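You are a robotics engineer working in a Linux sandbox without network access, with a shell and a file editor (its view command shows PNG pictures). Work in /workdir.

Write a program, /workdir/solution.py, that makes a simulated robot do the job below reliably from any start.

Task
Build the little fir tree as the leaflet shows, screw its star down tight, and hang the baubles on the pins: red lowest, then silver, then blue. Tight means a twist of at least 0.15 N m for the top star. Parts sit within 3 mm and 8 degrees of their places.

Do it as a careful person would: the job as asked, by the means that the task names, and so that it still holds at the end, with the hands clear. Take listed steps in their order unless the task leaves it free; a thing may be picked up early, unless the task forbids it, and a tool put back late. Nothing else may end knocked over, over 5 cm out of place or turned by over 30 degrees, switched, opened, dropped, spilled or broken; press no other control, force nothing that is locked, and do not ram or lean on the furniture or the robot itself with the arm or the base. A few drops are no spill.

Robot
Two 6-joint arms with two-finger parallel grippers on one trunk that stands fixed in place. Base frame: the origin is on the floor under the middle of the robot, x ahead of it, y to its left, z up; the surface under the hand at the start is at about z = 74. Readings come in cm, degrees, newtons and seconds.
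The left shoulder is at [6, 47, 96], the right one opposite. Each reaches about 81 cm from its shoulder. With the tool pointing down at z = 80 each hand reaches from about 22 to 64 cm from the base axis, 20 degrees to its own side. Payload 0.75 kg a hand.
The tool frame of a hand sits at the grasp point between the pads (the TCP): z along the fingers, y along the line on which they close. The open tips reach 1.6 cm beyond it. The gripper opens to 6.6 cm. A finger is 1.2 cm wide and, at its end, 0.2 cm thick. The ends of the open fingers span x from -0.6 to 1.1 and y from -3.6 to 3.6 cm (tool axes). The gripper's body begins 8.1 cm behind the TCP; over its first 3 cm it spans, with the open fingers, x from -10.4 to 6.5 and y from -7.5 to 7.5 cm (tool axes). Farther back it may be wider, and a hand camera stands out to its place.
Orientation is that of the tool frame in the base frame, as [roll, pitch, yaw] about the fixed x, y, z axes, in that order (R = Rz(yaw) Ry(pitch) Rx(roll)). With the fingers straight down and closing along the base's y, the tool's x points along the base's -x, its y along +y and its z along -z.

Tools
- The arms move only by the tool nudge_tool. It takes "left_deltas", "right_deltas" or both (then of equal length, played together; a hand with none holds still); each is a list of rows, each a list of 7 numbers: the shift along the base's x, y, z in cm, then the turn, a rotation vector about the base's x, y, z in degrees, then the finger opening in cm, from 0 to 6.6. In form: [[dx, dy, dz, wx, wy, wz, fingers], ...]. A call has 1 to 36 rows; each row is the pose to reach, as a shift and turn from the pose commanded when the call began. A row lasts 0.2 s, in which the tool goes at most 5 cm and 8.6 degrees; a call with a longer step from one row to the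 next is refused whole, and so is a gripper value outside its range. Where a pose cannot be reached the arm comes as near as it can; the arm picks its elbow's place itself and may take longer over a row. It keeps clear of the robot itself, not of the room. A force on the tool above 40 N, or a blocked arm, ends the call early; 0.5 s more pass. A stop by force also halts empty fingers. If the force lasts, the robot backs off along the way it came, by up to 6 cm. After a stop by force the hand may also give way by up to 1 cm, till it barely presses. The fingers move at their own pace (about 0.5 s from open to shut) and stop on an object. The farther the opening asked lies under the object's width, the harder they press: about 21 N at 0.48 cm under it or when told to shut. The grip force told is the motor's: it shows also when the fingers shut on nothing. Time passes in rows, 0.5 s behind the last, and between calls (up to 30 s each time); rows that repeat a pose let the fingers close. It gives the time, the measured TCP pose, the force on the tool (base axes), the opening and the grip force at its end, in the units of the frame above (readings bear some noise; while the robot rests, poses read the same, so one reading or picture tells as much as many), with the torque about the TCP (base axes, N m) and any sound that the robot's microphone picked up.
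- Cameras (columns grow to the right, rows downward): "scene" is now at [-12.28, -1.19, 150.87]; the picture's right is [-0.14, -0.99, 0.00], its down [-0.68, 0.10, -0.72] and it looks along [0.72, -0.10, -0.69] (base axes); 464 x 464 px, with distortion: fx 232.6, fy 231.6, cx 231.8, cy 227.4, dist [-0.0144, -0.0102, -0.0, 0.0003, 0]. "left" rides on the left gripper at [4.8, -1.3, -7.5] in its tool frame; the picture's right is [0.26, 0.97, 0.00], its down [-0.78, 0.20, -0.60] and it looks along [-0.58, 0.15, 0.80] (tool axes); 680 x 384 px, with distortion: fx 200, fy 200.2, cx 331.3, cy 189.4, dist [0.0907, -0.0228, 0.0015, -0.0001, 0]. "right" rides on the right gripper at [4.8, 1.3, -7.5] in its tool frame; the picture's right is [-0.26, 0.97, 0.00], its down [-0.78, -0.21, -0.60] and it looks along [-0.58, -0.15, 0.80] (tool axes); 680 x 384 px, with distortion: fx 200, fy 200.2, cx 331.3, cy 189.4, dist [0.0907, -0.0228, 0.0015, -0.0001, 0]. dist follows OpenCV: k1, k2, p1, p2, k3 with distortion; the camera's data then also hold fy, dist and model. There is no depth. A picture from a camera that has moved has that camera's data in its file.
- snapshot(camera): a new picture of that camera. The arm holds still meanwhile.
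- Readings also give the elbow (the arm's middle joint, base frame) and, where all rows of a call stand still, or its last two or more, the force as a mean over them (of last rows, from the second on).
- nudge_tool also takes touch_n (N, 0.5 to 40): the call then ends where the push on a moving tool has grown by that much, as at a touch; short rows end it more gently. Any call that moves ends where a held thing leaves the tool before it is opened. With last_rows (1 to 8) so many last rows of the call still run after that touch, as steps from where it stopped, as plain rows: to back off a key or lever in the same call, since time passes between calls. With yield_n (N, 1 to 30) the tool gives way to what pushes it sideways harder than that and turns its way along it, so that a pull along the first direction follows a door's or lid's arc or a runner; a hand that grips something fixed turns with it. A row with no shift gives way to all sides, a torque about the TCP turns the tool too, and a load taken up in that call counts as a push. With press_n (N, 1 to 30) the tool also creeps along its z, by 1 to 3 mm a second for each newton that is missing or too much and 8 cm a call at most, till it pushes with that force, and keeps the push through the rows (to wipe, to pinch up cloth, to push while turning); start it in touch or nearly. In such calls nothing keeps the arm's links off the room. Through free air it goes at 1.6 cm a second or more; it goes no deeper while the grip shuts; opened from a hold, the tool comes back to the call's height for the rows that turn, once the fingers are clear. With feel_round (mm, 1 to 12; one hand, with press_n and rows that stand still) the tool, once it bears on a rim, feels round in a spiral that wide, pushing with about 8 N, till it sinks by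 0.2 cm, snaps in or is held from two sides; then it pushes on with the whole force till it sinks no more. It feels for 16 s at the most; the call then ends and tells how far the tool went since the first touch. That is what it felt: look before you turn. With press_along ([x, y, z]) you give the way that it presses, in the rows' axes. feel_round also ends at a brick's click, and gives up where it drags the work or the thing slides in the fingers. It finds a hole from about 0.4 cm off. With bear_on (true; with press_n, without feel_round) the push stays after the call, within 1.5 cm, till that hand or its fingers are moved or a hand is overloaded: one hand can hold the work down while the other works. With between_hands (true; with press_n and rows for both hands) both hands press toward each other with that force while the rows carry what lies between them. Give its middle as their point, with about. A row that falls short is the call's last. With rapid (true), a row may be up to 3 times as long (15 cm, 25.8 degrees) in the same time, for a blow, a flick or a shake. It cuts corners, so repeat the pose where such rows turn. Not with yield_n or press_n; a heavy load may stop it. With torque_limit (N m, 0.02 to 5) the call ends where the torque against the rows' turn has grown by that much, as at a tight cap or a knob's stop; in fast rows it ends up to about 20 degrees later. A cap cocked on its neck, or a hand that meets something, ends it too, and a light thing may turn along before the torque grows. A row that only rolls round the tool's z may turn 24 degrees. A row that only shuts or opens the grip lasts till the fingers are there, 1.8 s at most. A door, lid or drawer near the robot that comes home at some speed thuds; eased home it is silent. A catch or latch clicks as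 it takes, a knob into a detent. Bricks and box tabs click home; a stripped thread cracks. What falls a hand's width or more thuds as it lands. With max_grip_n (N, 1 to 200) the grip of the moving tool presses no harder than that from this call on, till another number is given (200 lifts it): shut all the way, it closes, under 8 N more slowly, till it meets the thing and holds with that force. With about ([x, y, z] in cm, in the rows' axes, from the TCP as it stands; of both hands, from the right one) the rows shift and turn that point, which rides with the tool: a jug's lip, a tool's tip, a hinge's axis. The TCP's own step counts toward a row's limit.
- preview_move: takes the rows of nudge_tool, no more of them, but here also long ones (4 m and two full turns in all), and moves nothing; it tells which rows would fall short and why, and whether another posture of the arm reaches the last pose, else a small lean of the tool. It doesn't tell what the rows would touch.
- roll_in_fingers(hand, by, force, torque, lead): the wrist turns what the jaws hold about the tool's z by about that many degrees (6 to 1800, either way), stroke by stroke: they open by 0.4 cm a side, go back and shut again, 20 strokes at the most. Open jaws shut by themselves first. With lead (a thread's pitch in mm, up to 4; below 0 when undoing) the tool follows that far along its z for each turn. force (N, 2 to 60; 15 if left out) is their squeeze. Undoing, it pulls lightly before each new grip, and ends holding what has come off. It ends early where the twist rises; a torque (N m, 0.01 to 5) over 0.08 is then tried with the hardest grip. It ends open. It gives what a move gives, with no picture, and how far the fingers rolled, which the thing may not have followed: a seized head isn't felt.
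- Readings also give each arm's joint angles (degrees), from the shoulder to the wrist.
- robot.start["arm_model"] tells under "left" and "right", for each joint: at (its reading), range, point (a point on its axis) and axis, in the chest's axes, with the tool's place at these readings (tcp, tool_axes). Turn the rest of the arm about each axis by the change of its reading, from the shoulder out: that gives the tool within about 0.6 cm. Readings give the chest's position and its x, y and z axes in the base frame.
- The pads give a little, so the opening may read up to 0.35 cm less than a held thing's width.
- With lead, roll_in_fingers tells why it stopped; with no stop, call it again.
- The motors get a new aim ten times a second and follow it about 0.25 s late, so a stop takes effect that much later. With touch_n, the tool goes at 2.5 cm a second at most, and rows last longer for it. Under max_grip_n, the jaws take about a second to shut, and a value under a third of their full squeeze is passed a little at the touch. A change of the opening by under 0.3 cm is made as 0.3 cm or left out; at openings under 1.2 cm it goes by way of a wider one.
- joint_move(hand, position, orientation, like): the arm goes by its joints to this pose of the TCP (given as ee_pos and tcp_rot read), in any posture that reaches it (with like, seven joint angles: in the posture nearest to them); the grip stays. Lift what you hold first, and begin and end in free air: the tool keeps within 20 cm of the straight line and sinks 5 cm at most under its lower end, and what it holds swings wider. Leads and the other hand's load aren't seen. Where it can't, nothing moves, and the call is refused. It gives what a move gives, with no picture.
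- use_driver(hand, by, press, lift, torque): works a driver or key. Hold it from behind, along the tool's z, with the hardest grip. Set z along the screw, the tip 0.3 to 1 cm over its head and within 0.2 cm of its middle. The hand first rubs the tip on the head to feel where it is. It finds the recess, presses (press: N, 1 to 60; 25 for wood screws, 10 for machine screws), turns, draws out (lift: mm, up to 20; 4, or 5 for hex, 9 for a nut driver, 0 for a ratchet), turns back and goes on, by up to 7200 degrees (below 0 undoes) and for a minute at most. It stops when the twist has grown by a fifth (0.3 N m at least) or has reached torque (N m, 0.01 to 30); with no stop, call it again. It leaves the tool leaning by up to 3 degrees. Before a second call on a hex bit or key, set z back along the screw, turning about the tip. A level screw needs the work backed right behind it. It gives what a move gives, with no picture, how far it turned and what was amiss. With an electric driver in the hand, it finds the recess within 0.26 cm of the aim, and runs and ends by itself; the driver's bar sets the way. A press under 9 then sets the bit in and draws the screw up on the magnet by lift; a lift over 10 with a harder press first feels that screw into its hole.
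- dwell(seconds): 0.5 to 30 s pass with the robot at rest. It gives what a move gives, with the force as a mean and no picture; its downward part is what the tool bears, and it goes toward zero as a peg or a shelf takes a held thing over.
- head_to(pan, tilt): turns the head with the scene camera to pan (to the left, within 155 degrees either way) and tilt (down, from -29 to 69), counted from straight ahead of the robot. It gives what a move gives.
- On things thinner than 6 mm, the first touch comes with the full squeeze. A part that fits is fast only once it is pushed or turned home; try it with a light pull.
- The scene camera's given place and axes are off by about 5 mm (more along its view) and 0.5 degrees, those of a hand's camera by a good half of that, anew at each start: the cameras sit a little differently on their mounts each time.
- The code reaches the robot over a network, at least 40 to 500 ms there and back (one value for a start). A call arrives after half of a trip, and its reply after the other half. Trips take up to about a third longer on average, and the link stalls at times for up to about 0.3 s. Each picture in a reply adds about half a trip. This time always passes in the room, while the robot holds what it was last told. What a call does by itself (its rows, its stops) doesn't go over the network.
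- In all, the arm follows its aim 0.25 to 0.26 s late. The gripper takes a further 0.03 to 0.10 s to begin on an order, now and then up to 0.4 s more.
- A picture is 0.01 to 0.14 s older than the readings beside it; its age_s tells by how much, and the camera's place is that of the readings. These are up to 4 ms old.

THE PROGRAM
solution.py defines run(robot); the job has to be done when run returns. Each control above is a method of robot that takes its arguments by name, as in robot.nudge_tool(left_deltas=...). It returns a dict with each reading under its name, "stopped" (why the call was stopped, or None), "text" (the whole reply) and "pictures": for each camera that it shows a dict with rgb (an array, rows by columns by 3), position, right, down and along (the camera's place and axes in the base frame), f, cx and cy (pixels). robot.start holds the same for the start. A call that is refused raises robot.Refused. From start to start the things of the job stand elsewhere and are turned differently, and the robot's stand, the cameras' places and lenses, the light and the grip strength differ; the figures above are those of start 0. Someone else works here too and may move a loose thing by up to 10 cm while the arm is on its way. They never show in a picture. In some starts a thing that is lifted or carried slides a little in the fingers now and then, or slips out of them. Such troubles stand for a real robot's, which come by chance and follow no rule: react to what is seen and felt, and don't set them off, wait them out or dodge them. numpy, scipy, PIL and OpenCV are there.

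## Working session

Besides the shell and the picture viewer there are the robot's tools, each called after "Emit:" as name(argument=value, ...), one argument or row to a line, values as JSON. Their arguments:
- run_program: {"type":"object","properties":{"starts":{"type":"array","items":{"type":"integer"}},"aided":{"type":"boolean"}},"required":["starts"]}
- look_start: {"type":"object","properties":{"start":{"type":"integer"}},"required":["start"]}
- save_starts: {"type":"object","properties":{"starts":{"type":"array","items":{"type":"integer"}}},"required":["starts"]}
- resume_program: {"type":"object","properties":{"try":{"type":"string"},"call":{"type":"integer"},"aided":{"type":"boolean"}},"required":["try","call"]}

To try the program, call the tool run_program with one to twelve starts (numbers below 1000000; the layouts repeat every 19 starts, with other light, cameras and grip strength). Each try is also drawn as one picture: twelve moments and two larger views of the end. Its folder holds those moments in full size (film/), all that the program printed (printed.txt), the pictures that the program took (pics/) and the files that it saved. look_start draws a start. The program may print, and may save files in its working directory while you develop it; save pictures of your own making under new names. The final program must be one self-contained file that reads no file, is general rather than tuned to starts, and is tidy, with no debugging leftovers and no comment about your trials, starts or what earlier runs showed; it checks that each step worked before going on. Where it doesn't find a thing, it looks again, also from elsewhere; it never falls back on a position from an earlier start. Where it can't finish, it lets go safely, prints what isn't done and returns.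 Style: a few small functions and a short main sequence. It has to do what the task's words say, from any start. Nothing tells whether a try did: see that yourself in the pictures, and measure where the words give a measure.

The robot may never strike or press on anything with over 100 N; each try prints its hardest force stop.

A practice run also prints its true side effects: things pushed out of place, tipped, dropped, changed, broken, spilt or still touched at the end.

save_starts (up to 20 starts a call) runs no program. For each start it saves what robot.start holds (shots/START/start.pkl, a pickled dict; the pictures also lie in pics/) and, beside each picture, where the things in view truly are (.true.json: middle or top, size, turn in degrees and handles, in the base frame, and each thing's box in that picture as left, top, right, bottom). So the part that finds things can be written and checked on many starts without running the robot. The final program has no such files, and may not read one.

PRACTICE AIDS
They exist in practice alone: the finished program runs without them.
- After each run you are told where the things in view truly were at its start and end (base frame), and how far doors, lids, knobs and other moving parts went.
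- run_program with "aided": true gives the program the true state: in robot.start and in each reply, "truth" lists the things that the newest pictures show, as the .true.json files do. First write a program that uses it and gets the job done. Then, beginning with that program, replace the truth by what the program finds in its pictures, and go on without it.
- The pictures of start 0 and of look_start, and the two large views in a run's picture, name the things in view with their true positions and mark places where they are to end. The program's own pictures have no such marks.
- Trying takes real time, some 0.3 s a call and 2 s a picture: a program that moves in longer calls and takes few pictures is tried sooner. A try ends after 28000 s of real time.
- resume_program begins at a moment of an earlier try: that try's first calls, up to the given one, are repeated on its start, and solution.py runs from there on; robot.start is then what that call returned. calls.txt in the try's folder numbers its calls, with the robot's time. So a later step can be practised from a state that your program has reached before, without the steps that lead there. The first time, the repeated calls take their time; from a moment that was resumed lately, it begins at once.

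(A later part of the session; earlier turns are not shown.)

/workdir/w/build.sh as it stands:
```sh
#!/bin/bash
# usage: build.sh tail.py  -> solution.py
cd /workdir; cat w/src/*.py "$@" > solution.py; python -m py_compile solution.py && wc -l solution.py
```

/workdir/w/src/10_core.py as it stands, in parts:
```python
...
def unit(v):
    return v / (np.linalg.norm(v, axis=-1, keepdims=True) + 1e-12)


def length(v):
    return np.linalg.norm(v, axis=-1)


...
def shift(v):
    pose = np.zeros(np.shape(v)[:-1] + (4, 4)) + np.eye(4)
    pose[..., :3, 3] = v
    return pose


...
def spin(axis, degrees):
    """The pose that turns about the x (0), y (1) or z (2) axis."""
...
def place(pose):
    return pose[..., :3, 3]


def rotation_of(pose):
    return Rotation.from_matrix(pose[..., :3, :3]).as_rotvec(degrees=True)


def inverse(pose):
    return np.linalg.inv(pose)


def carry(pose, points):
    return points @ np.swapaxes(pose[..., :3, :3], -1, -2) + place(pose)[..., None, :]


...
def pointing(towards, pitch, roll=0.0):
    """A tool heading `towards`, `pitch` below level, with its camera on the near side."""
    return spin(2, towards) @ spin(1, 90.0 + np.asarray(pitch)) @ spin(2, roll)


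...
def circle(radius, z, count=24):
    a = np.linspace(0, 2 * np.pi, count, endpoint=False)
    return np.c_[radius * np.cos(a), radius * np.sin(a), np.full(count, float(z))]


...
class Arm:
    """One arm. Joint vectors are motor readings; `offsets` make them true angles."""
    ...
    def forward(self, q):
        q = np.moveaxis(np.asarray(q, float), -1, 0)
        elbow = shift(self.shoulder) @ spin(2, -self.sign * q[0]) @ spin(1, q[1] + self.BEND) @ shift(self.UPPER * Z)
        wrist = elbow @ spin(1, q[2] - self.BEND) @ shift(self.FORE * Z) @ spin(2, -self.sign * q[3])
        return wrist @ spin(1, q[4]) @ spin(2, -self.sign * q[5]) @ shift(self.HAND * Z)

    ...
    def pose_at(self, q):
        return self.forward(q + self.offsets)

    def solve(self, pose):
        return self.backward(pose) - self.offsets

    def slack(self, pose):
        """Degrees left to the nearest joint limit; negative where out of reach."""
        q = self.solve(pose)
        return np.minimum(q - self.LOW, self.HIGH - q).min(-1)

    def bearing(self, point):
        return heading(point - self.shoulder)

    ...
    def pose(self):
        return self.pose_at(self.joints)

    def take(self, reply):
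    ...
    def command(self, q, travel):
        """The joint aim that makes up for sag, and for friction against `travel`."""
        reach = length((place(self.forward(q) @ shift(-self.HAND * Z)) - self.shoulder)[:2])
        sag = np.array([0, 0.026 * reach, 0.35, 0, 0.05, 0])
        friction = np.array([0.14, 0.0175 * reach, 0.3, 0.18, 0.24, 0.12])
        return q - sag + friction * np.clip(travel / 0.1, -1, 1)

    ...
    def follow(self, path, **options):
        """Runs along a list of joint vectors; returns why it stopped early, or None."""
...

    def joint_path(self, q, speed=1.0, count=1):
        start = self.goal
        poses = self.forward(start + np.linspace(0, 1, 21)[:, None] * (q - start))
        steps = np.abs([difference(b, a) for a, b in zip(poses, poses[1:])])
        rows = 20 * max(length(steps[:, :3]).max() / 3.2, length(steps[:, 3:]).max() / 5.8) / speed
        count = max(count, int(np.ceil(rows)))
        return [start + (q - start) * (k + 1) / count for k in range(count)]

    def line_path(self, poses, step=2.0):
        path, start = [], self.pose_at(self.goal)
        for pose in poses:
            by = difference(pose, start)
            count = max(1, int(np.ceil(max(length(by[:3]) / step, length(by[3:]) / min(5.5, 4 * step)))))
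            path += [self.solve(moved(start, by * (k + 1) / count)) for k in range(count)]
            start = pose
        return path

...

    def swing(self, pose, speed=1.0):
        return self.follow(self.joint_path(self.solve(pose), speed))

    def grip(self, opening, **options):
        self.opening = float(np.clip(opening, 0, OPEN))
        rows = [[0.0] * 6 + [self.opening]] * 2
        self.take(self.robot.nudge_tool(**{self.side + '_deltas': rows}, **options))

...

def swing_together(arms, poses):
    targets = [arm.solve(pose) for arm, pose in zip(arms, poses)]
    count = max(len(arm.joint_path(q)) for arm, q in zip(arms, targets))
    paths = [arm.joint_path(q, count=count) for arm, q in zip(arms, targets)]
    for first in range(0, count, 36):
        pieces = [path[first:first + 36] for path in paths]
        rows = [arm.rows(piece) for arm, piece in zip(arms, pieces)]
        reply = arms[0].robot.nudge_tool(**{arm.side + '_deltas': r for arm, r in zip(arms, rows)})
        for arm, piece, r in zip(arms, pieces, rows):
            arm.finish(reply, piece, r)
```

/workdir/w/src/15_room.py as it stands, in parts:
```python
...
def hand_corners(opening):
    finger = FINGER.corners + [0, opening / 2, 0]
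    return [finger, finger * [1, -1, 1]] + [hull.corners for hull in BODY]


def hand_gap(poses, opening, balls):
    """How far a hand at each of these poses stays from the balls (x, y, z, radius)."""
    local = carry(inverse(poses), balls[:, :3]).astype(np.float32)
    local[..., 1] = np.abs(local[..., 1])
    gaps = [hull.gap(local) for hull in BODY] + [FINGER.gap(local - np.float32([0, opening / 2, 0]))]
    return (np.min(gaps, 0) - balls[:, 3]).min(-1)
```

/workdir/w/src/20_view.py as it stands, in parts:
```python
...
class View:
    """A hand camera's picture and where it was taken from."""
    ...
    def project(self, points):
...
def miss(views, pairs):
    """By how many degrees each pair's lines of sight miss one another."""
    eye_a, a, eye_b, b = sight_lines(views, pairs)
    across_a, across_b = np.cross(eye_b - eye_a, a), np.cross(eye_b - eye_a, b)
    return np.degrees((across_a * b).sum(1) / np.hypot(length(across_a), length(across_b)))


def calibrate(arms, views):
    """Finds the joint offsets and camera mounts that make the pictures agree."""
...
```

```bash
cd /workdir && python - <<'EOF'
import re
s=open('w/src/10_core.py').read()
old=s[s.index("    def joint_path(self"):s.index("    def line_path(self")]
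new='''    def joint_path(self, q, detour=0.0, count=1):
        """Evenly timed joint vectors that lead to q, bulging out by `detour` on the way."""
        t = np.linspace(0, 1, 41)[:, None]
        way = self.goal + t * (q - self.goal) + (1 - (2 * t - 1) ** 4) * detour
        poses = self.forward(way)
        rows = np.maximum(length(np.diff(place(poses), axis=0)) / 3.0,
                          length(rotation_of(poses[1:] @ inverse(poses[:-1]))) / 5.5)
        clock = np.r_[0, np.cumsum(rows + 1e-6)]
        ticks = np.linspace(0, clock[-1], max(count, int(np.ceil(clock[-1]))) + 1)[1:]
        return np.array([np.interp(ticks, clock, joint) for joint in way.T]).T

'''
s=s.replace(old,new)
old=s[s.index("    def swing(self"):s.index("    def grip(self")]
new='''    def jump(self, pose):
        """Goes there by the robot's own joint move, which also fixes the commanded pose."""
        q = self.solve(pose)
        aim = self.forward(self.command(q, np.zeros(6)))
        euler = Rotation.from_matrix(aim[:3, :3]).as_euler('xyz', degrees=True)
        self.take(self.robot.joint_move(hand=self.side, position=place(aim).tolist(),
                                        orientation=euler.tolist(), like=np.insert(q, 2, 0).tolist()))
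        self.aim, self.goal = aim, q

'''
s=s.replace(old,new)
s=s[:s.index("def swing_together")].rstrip()+"\n\n\n"
open('w/src/10_core.py','w').write(s)
EOF
cat > w/e2.py <<'EOF'
import pickle,time
warnings.simplefilter('ignore')
np.set_printoptions(precision=2, suppress=True, linewidth=200)
S=[(57,-33,88,-40,110),(55,-26,88,-85,120),(25,-21,88,-45,120),(36,-20,89,-30,115),(37,-42,88,-35,120),(25,-49,94,5,70),(30,-22,91,35,90),(54,-23,89,70,95),(57,-26,88,100,110),(59,-25,90,130,120),(41,-20,90,145,70),(57,-46,88,105,100),(46,-49,90,95,85),(28,-39,87,90,120)]
def run(robot):
    log=[]; truth={}; moves=[]
    def note(r):
        t=r.get('truth')
        if isinstance(t,dict): t=t.get('things',[])
        for x in t or []: truth[(x['name'],tuple(x['centre']))]=x
    note(robot.start)
    arms=[Arm(robot,'left'),Arm(robot,'right')]
    def park(a): return shift([30,30*a.sign,106])@pointing(-20*a.sign,85)
    for a in arms: a.jump(park(a))
    def snap(a,tag):
        r=robot.snapshot(camera=a.side); note(r); p=r['pictures'][a.side]
        log.append(dict(arm=a.side,tag=tag,pic=p,width=a.width,goal=a.goal,joints=a.joints,other=arms[a is arms[0]].joints,ow=arms[a is arms[0]].width))
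        return View(p,a)
    r=robot.snapshot(camera='scene'); note(r); scene=r['pictures']['scene']
    st=[t for t in truth.values() if t['name']=='tree stand'][0]['centre']
    balls=np.array([[st[0],st[1],z,1.0] for z in np.arange(78,94.1,1.5)]+[[st[0]+x,st[1]+y,76,2] for x,y,_ in circle(4,0,10)]+[[62+(z-74)*.35,st[1]+y,z,0] for z in range(74,102,3) for y in range(-28,22,3)])
    def clear(a,P): return np.minimum(hand_gap(P,6.6,balls),carry(P,np.concatenate(hand_corners(6.6)))[...,2].min(-1)-79)
    def go(a,T):
        best=None
        for d in (0,5,10,16,24,32):
            path=a.joint_path(a.solve(T),np.array([0,-d,0,0,d*.5,0])); c=clear(a,a.pose_at(path)).min()
            if a.slack(a.pose_at(path)).min()<-3: continue
            if best is None or c>best[0]+.05: best=(c,path)
            if c>2.5: break
        why=a.follow(np.r_[best[1],best[1][-1:]])
        moves.append((a.side,a.goal,a.joints,best[1][-1]-best[1][-2:][0]))
        if why: print('stopped',why)
    views=[]
    for a in arms:
        for s in S:
            T=shift([s[0],-s[1]*a.sign,s[2]])@pointing(-s[3]*a.sign,s[4])
            for k in range(8):
                if clear(a,T)>2.5: break
                T=shift([-.5,1.5*a.sign,.3])@T
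            go(a,T); views.append(snap(a,'survey'))
        go(a,park(a))
    for a in arms:
        g=np.array([cv2.cvtColor(v.rgb,cv2.COLOR_RGB2GRAY) for v in views if v.arm is a])
        m=cv2.dilate((np.percentile(g,70,axis=0)<75).astype(np.uint8),np.ones((9,9)))==0
        for v in views:
            if v.arm is a: v.clear=m
    p=calibrate(arms,views)
    print(len(p),'med %.3f'%np.median(abs(miss(views,p))))
    rng=np.random.default_rng(1)
    for t in sorted(truth.values(),key=lambda t:(t['centre'][1]>0,t['centre'][0])):
        if t['name']=='tree stand': continue
        c=np.array(t['centre']); a=arms[0] if 'bough' in t['name'] else arms[1]
        if c[1]<-56: continue
        for dh in (-45,45):
            for k in range(60):
                T=shift(c+[0,0,6+k*.05])@pointing(a.bearing(c)+dh+rng.normal()*k,80+rng.normal()*k*.4)@shift([1.5,0,0])
                if a.slack(T)>3 and clear(a,T)>0.5 and hand_gap(T,6.6,balls)>2: 
                    go(a,T); snap(a,t['name']); break
        if not 'bough' in t['name']: continue
    for a in arms: go(a,park(a))
    pickle.dump(dict(log=log,truth=list(truth.values()),moves=moves,scene=scene,cal=[(a.offsets,a.mount) for a in arms],pairs=p),open('data.pkl','wb'))
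EOF
w/build.sh w/e2.py
```

```text
457 solution.py
```

Emit:
run_program(
  starts=[18],
  aided=true,
)

```text
start 18: the program ran to its end; ended at 272 s after 123 calls; force stops 0; side effects: none; picture: runs/012_start18/film.png
truly, at the start (base frame, cm): tree stand middle [39.3, 5.3, 83.9], turned 156.0 degrees; trunk sleeve middle [56.9, -15.5, 75.5], turned 179.0 degrees; longest bough middle [43.7, 32.3, 76.2], turned -85.0 degrees; spacer bead middle [51.3, -28.4, 75.7], turned 44.0 degrees; long bough middle [57.0, 38.2, 75.9], turned 113.0 degrees; spacer bead middle [34.0, -15.9, 75.2], turned 176.0 degrees; medium bough middle [38.2, 31.8, 76.2], turned -85.0 degrees; spacer bead middle [49.7, -16.4, 75.3], turned -176.0 degrees; short bough middle [49.2, 32.7, 76.1], turned -85.0 degrees; spacer bead middle [60.5, -31.8, 75.2], turned 91.0 degrees; shortest bough middle [32.7, 31.3, 76.1], turned -85.0 degrees; red ring bauble middle [46.3, -32.8, 76.1], turned 85.0 degrees; red ring bauble middle [29.1, -37.0, 77.1], turned -40.0 degrees; silver ring bauble middle [35.7, -41.2, 77.1], turned -40.0 degrees; silver ring bauble middle [39.2, -19.8, 77.1], turned -157.0 degrees; blue ring bauble middle [51.1, -40.8, 77.1], turned -83.0 degrees
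truly, at the end (base frame, cm): tree stand middle [39.3, 5.3, 83.9], turned 156.0 degrees; trunk sleeve middle [56.9, -15.5, 75.5], turned 179.0 degrees; longest bough middle [43.7, 32.3, 76.2], turned -85.0 degrees; spacer bead middle [51.3, -28.4, 75.7], turned 44.0 degrees; long bough middle [57.0, 38.2, 75.9], turned 113.0 degrees; spacer bead middle [34.0, -15.9, 75.2], turned 176.0 degrees; medium bough middle [38.2, 31.8, 76.2], turned -85.0 degrees; spacer bead middle [49.7, -16.4, 75.3], turned -176.0 degrees; short bough middle [49.2, 32.7, 76.1], turned -85.0 degrees; spacer bead middle [60.5, -31.8, 75.2], turned 91.0 degrees; shortest bough middle [32.7, 31.3, 76.1], turned -85.0 degrees; red ring bauble middle [46.3, -32.8, 76.1], turned 85.0 degrees; red ring bauble middle [29.1, -37.0, 77.1], turned -40.0 degrees; silver ring bauble middle [35.7, -41.2, 77.1], turned -40.0 degrees; silver ring bauble middle [39.2, -19.8, 77.1], turned -157.0 degrees; blue ring bauble middle [51.1, -40.8, 77.1], turned -83.0 degrees
1254 med 0.045
```

```bash
cd /workdir && cat > w/dev.py <<'EOF'
import pickle,time,glob,sys,os
for f in sorted(glob.glob('/workdir/w/src/*.py')): exec(compile(open(f).read(),f,'exec'))
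np.set_printoptions(precision=2, suppress=True, linewidth=200)
warnings.simplefilter('ignore')
class Fake: pass
def load(s,name='data.pkl'):
    f=sorted(glob.glob(f'/workdir/runs/*_start{s}/{name}'))[-1]; D=pickle.load(open(f,'rb'))
    rb=Fake(); rb.start=D.get('start') or pickle.load(open(f'/workdir/shots/{s}/start.pkl','rb'))
    arms=[Arm(rb,'left'),Arm(rb,'right')]
    for a,(o,m) in zip(arms,D['cal']): a.offsets,a.mount=o,m
    views=[]
    for e in D['log']:
        a=arms[e['arm']=='right']; a.width=e['width']; v=View(e['pic'],a); v.tag=e['tag']; v.e=e; views.append(v)
    return D,arms,views
def sheet(ims,cols,out='/workdir/w/a.png'):
    h=max(i.shape[0] for i in ims); w=max(i.shape[1] for i in ims); W=np.zeros((h*((len(ims)+cols-1)//cols),w*cols,3),np.uint8)
    for k,i in enumerate(ims): W[h*(k//cols):h*(k//cols)+i.shape[0],w*(k%cols):w*(k%cols)+i.shape[1]]=i
    cv2.imwrite(out,W[...,::-1])
def virtual(v,centre,half,n=240,up=Z):
    "picture re-aimed at centre, upright, spanning +-half cm; returns image and projector"
    z=unit(centre-v.eye); x=unit(np.cross(z,up)); y=np.cross(z,x); d=length(centre-v.eye)
    g=(np.arange(n)+.5)/n*2*half-half; P=centre+g[None,:,None]*x+g[:,None,None]*y
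    uv=v.project(P).astype(np.float32); im=cv2.remap(v.rgb,uv[...,0],uv[...,1],cv2.INTER_CUBIC)
    def pr(p):
        q=p-v.eye; s=d/(q@z); return (np.stack([q@x*s,q@y*s],-1)+half)/(2*half)*n-.5
    return im,pr
def dots(im,uv,c=(255,0,255),r=1):
    for u in np.reshape(uv,(-1,2)): 
        if np.all(abs(u)<5000): cv2.circle(im,(int(round(u[0]*8)),int(round(u[1]*8))),int(r*8),c,-1,cv2.LINE_AA,3)
EOF
cat > w/t.py <<'EOF'
exec(open('/workdir/w/dev.py').read())
D,arms,views=load(18)
print([(a.offsets,place(a.mount)-place(a.given_mount)) for a in arms])
E=np.array([np.r_[j-g] for s,g,j,t in D['moves']]); print(E.mean(0),E.std(0))
print(np.array([length(place(arms[0].forward(j))-place(arms[0].forward(g))) for s,g,j,t in D['moves']]))
ims=[]
for t in D['truth']:
    if 'bough' in t['name'] or 'stand' in t['name']: continue
    c=np.array(t['centre']); vs=sorted([v for v in views if (v.project(c)>10).all() and (v.project(c)<[670,374]).all()],key=lambda v:length(v.eye-c))[:3]
    for v in vs:
        im,pr=virtual(v,c,3); dots(im,pr(c),r=2); cv2.putText(im,'%s t%d d%.0f'%(t['name'][:8],t['tilt'],length(v.eye-c)),(2,12),0,.45,(255,255,0)); ims.append(im)
sheet(ims,6)
EOF
python w/t.py
```

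```text
[(array([-0.88, -0.16,  0.03,  2.09,  0.06, -0.92]), array([-0.35,  0.21,  0.26])), (array([ 0.47,  0.08,  0.12, -0.88, -1.52,  4.07]), array([-0.29, -0.32,  0.51]))]
[ 0.   -0.12  0.03 -0.03 -0.07  0.02] [0.18 0.21 0.35 0.21 0.25 0.32]
[0.29 0.2  0.13 0.08 0.28 0.1  0.11 0.3  0.08 0.18 0.24 0.24 0.37 0.13 0.23 0.39 0.04 0.15 0.13 0.05 0.1  0.17 0.36 0.17 0.18 0.21 0.18 0.23 0.11 0.16 0.23 0.16 0.1  0.12 0.25 0.21 0.16 0.21 0.38
 0.06 0.22 0.1  0.16 0.11 0.12 0.13 0.11 0.13 0.21 0.05 0.17 0.1  0.18 0.26 0.14 0.16 0.09 0.16 0.04 0.2  0.33 0.24]
```

View /workdir/w/a.png

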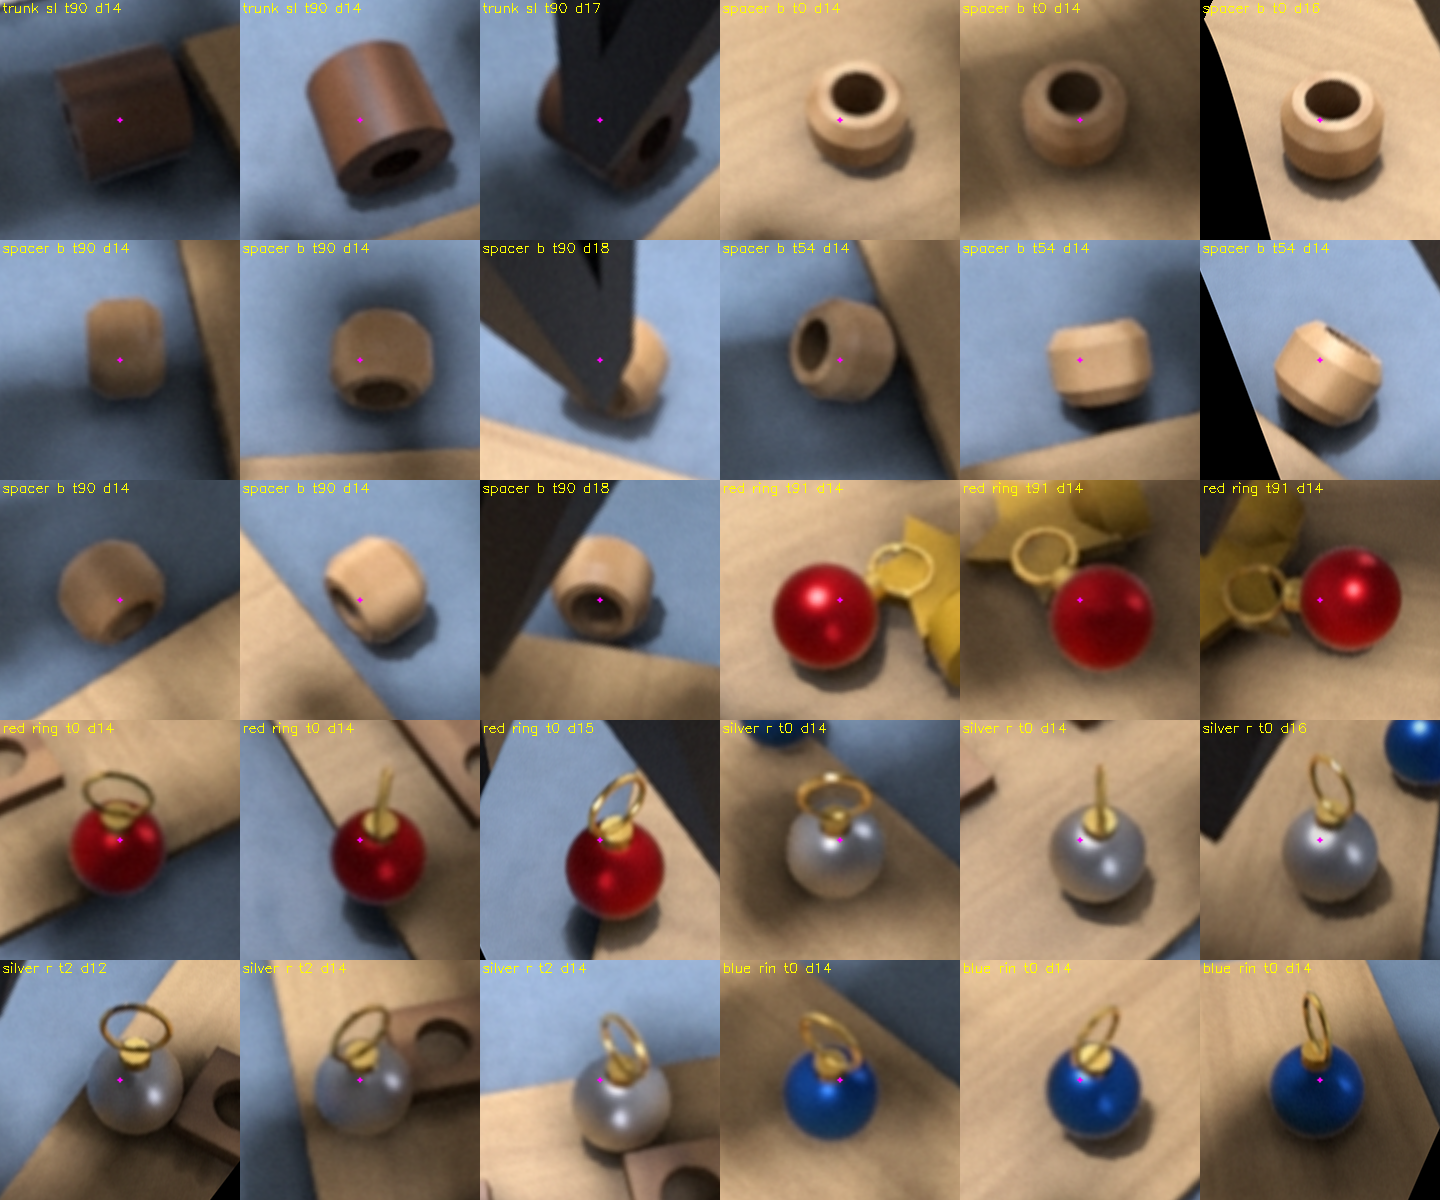

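```bash
cd /workdir && cat > w/t.py <<'EOF'
exec(open('/workdir/w/dev.py').read())
D,arms,views=load(18)
p=D['pairs']; i,j=p[:,0].astype(int),p[:,1].astype(int)
M=np.zeros((28,28),int); np.add.at(M,(i,j),1); print(M)
sheet([cv2.resize(v.rgb,(408,230),interpolation=cv2.INTER_AREA) for v in views[:28]],4)
EOF
python w/t.py
```

```text
[[  0  67   0   4   7   2   0   4  11  14   1   5   3   0   0   0   0   0   0   0   0   0   0   0   0   0   0   1]
 [  0   0   0   4   5   0   3   8   6  28   5   4   0   3   0   6   0   0   0   1   0   1   0   0   2   0   0   0]
 [  0   0   0   2   1   1   6   0   1   0   0   0   0   6   0   0   1   0   0   0   0   0   0   0   0   0   0   0]
 [  0   0   0   0  25   1   7   2   1   3   0   0   2   9   0   0   0   3   0   0   1   2   0   0   1   0   0   0]
 [  0   0   0   0   0   4   1   0   0   4   1   2   0   9   0   0   0   1   2   0   0   0   0   0   1   0   2   0]
 [  0   0   0   0   0   0   1   0   0   0   1   0   0   4   0   0   0   0   0   7   3   0   0   0   0   0   0   0]
 [  0   0   0   0   0   0   0  68   5   7   1   2   1   4   0   1   0   0   1   0 151  32   2   0   0   0   3   0]
 [  0   0   0   0   0   0   0   0  40  10   1   2  17   0   0   0   0   1   0   0  15   6   0   0   0   1   2   1]
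 [  0   0   0   0   0   0   0   0   0  23   0   2   0   0   0   0   0   0   0   0   0   0   1   0   0   0   0   0]
 [  0   0   0   0   0   0   0   0   0   0   0   1   1  11   0   0   0   0   0   0   0   0   0   0   0   0   0   0]
 [  0   0   0   0   0   0   0   0   0   0   0   0   4   0   0   1   0   0   0   0   0   0   0   0   5   0   0   0]
 [  0   0   0   0   0   0   0   0   0   0   0   0  11   1   0   0   0   0   0   0   0   1   1   0   0   0   0   0]
 [  0   0   0   0   0   0   0   0   0   0   0   0   0   1   0   0   0   0   0   0   1   0   1   0   2   0  22   0]
 [  0   0   0   0   0   0   0   0   0   0   0   0   0   0   0   0   0   0   0   0   0   0   0   0   0   0   1   1]
 [  0   0   0   0   0   0   0   0   0   0   0   0   0   0   0  18   0   2   3   0   1   1   1   2   0   1   4   1]
 [  0   0   0   0   0   0   0   0   0   0   0   0   0   0   0   0   1  10  10   0   5   8   5  18  12   7   3   2]
 [  0   0   0   0   0   0   0   0   0   0   0   0   0   0   0   0   0   2   2   0   1   0   2   1   0   0   1   3]
 [  0   0   0   0   0   0   0   0   0   0   0   0   0   0   0   0   0   0  14   0   2   1   0   2   2   1   0   7]
 [  0   0   0   0   0   0   0   0   0   0   0   0   0   0   0   0   0   0   0   1   2   2   1   1   0   0   0   4]
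 [  0   0   0   0   0   0   0   0   0   0   0   0   0   0   0   0   0   0   0   0   0   0   0   0   0   0   1   1]
 [  0   0   0   0   0   0   0   0   0   0   0   0   0   0   0   0   0   0   0   0   0 124   6   3   0   0   8   3]
 [  0   0   0   0   0   0   0   0   0   0   0   0   0   0   0   0   0   0   0   0   0   0  65  21   1   2  19   0]
 [  0   0   0   0   0   0   0   0   0   0   0   0   0   0   0   0   0   0   0   0   0   0   0  24   0   5   3   0]
 [  0   0   0   0   0   0   0   0   0   0   0   0   0   0   0   0   0   0   0   0   0   0   0   0   0   2   0   0]
 [  0   0   0   0   0   0   0   0   0   0   0   0   0   0   0   0   0   0   0   0   0   0   0   0   0   0   0   0]
 [  0   0   0   0   0   0   0   0   0   0   0   0   0   0   0   0   0   0   0   0   0   0   0   0   0   0  19   0]
 [  0   0   0   0   0   0   0   0   0   0   0   0   0   0   0   0   0   0   0   0   0   0   0   0   0   0   0   1]
 [  0   0   0   0   0   0   0   0   0   0   0   0   0   0   0   0   0   0   0   0   0   0   0   0   0   0   0   0]]
```

View /workdir/w/a.png

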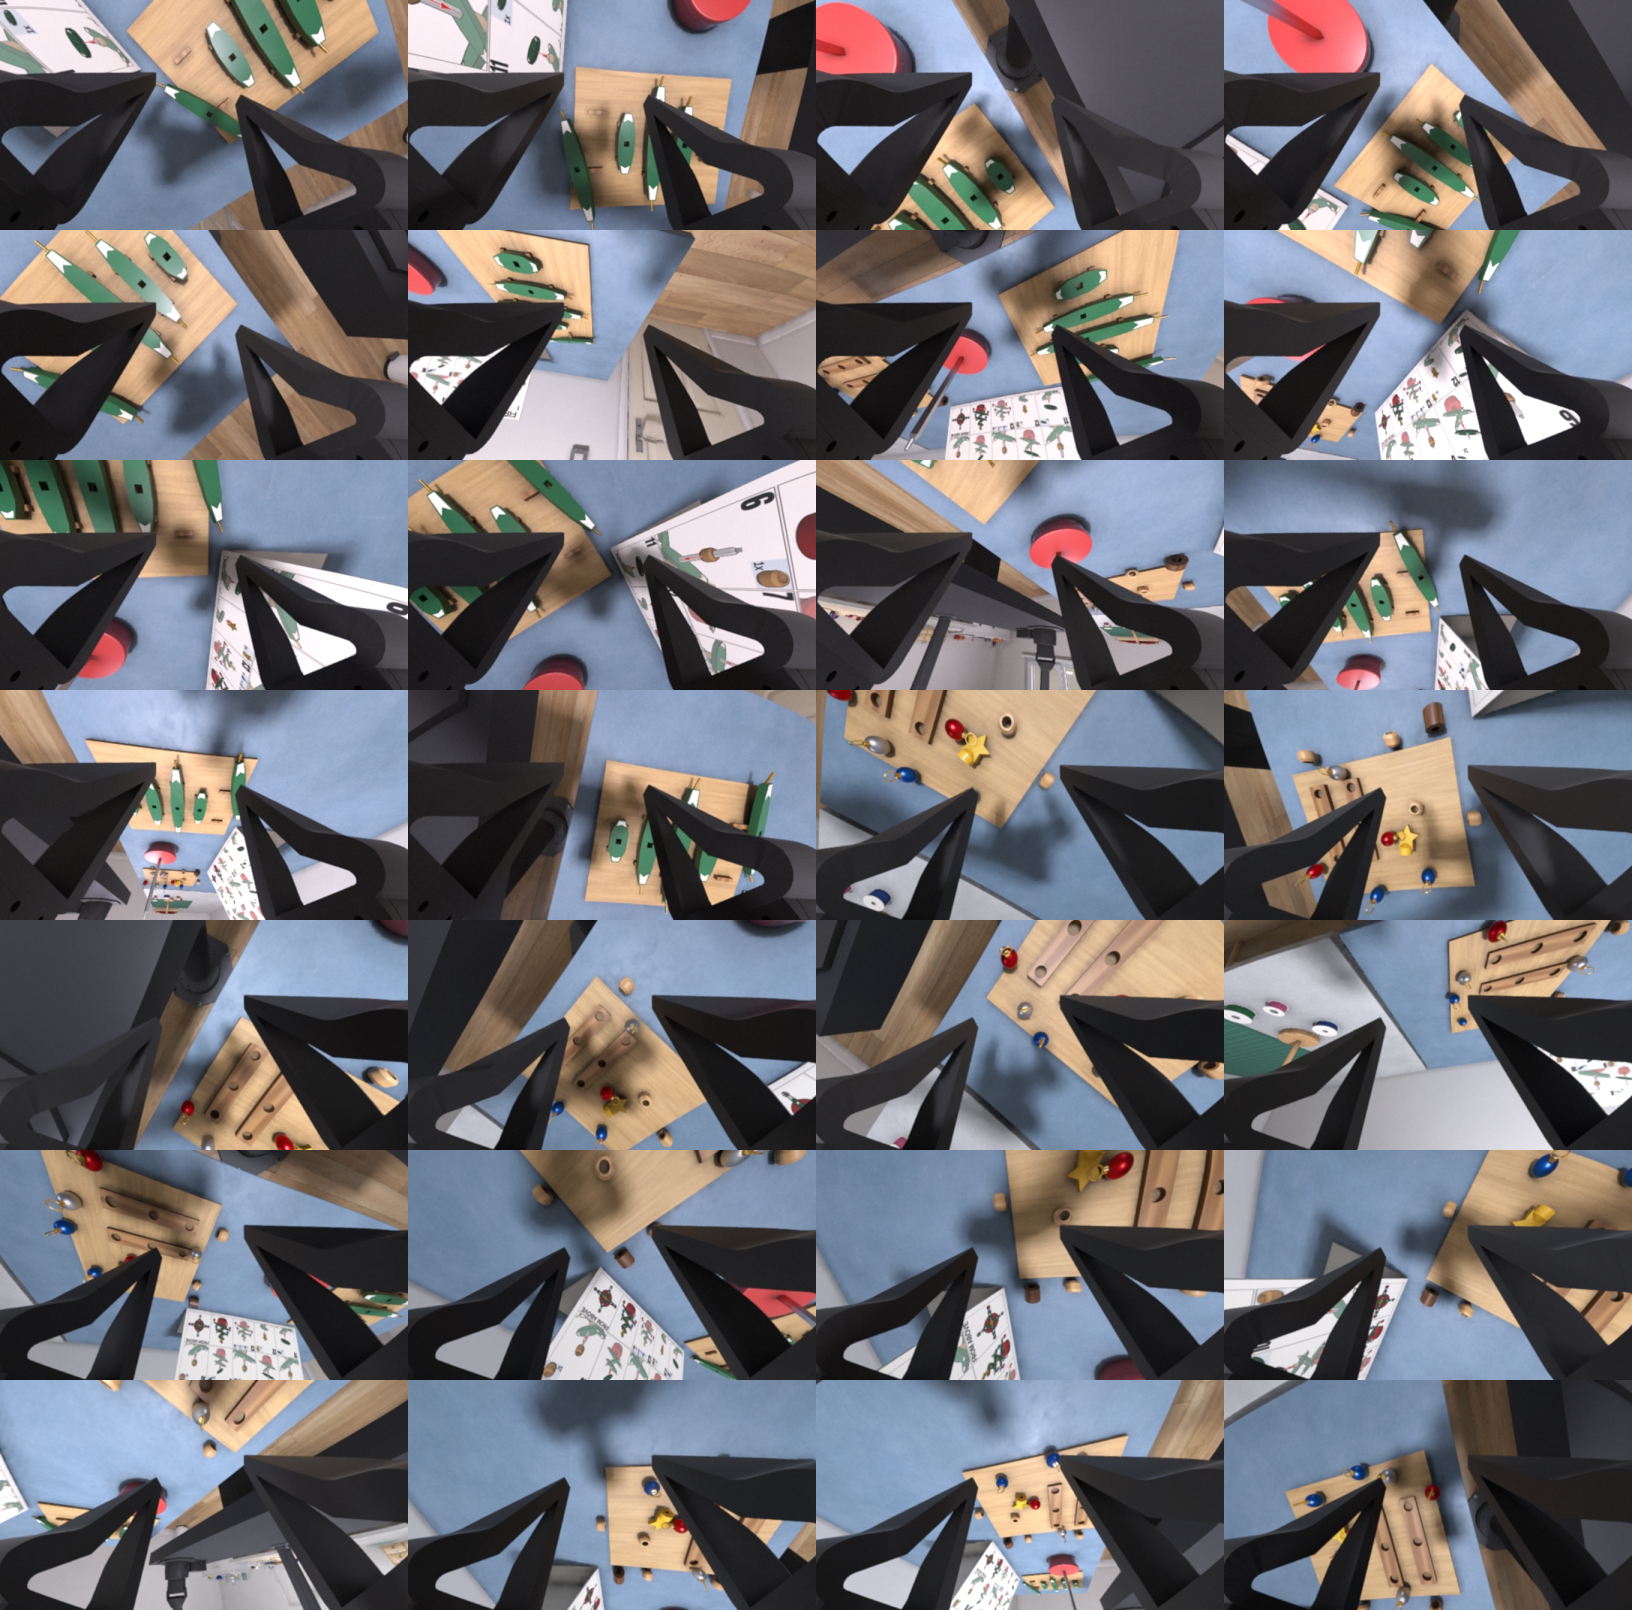

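```bash
cd /workdir && python - <<'EOF'
s=open('w/e2.py').read()
s=s.replace("""            go(a,T); views.append(snap(a,'survey'))
""","""            go(a,T); views.append(snap(a,'survey'))
        top=np.array([st[0],st[1],90.])
        for h,p,roll,back in ((15,60,0,10),(45,45,-25,12),(80,65,0,9),(-10,75,30,9),(35,70,35,8)):
            for k in range(30):
                T=shift(top)@pointing(-h*a.sign,p-33)@shift([0,0,-back-9-k*.3])@spin(2,roll*a.sign)@inverse(shift([4.8,0,-7.5])@spin(1,-33))
                T=shift([0,k*.3*a.sign,0])@T
                if a.slack(T)>2 and clear(a,T)>2.5:
                    go(a,T); views.append(snap(a,'post')); break
""")
s=s.replace("for dh in (-45,45):","for dh in ((-45,45) if 'bough' not in t['name'] else (0,)):")
open('w/e2.py','w').write(s)
EOF
w/build.sh w/e2.py
```

```text
464 solution.py
```

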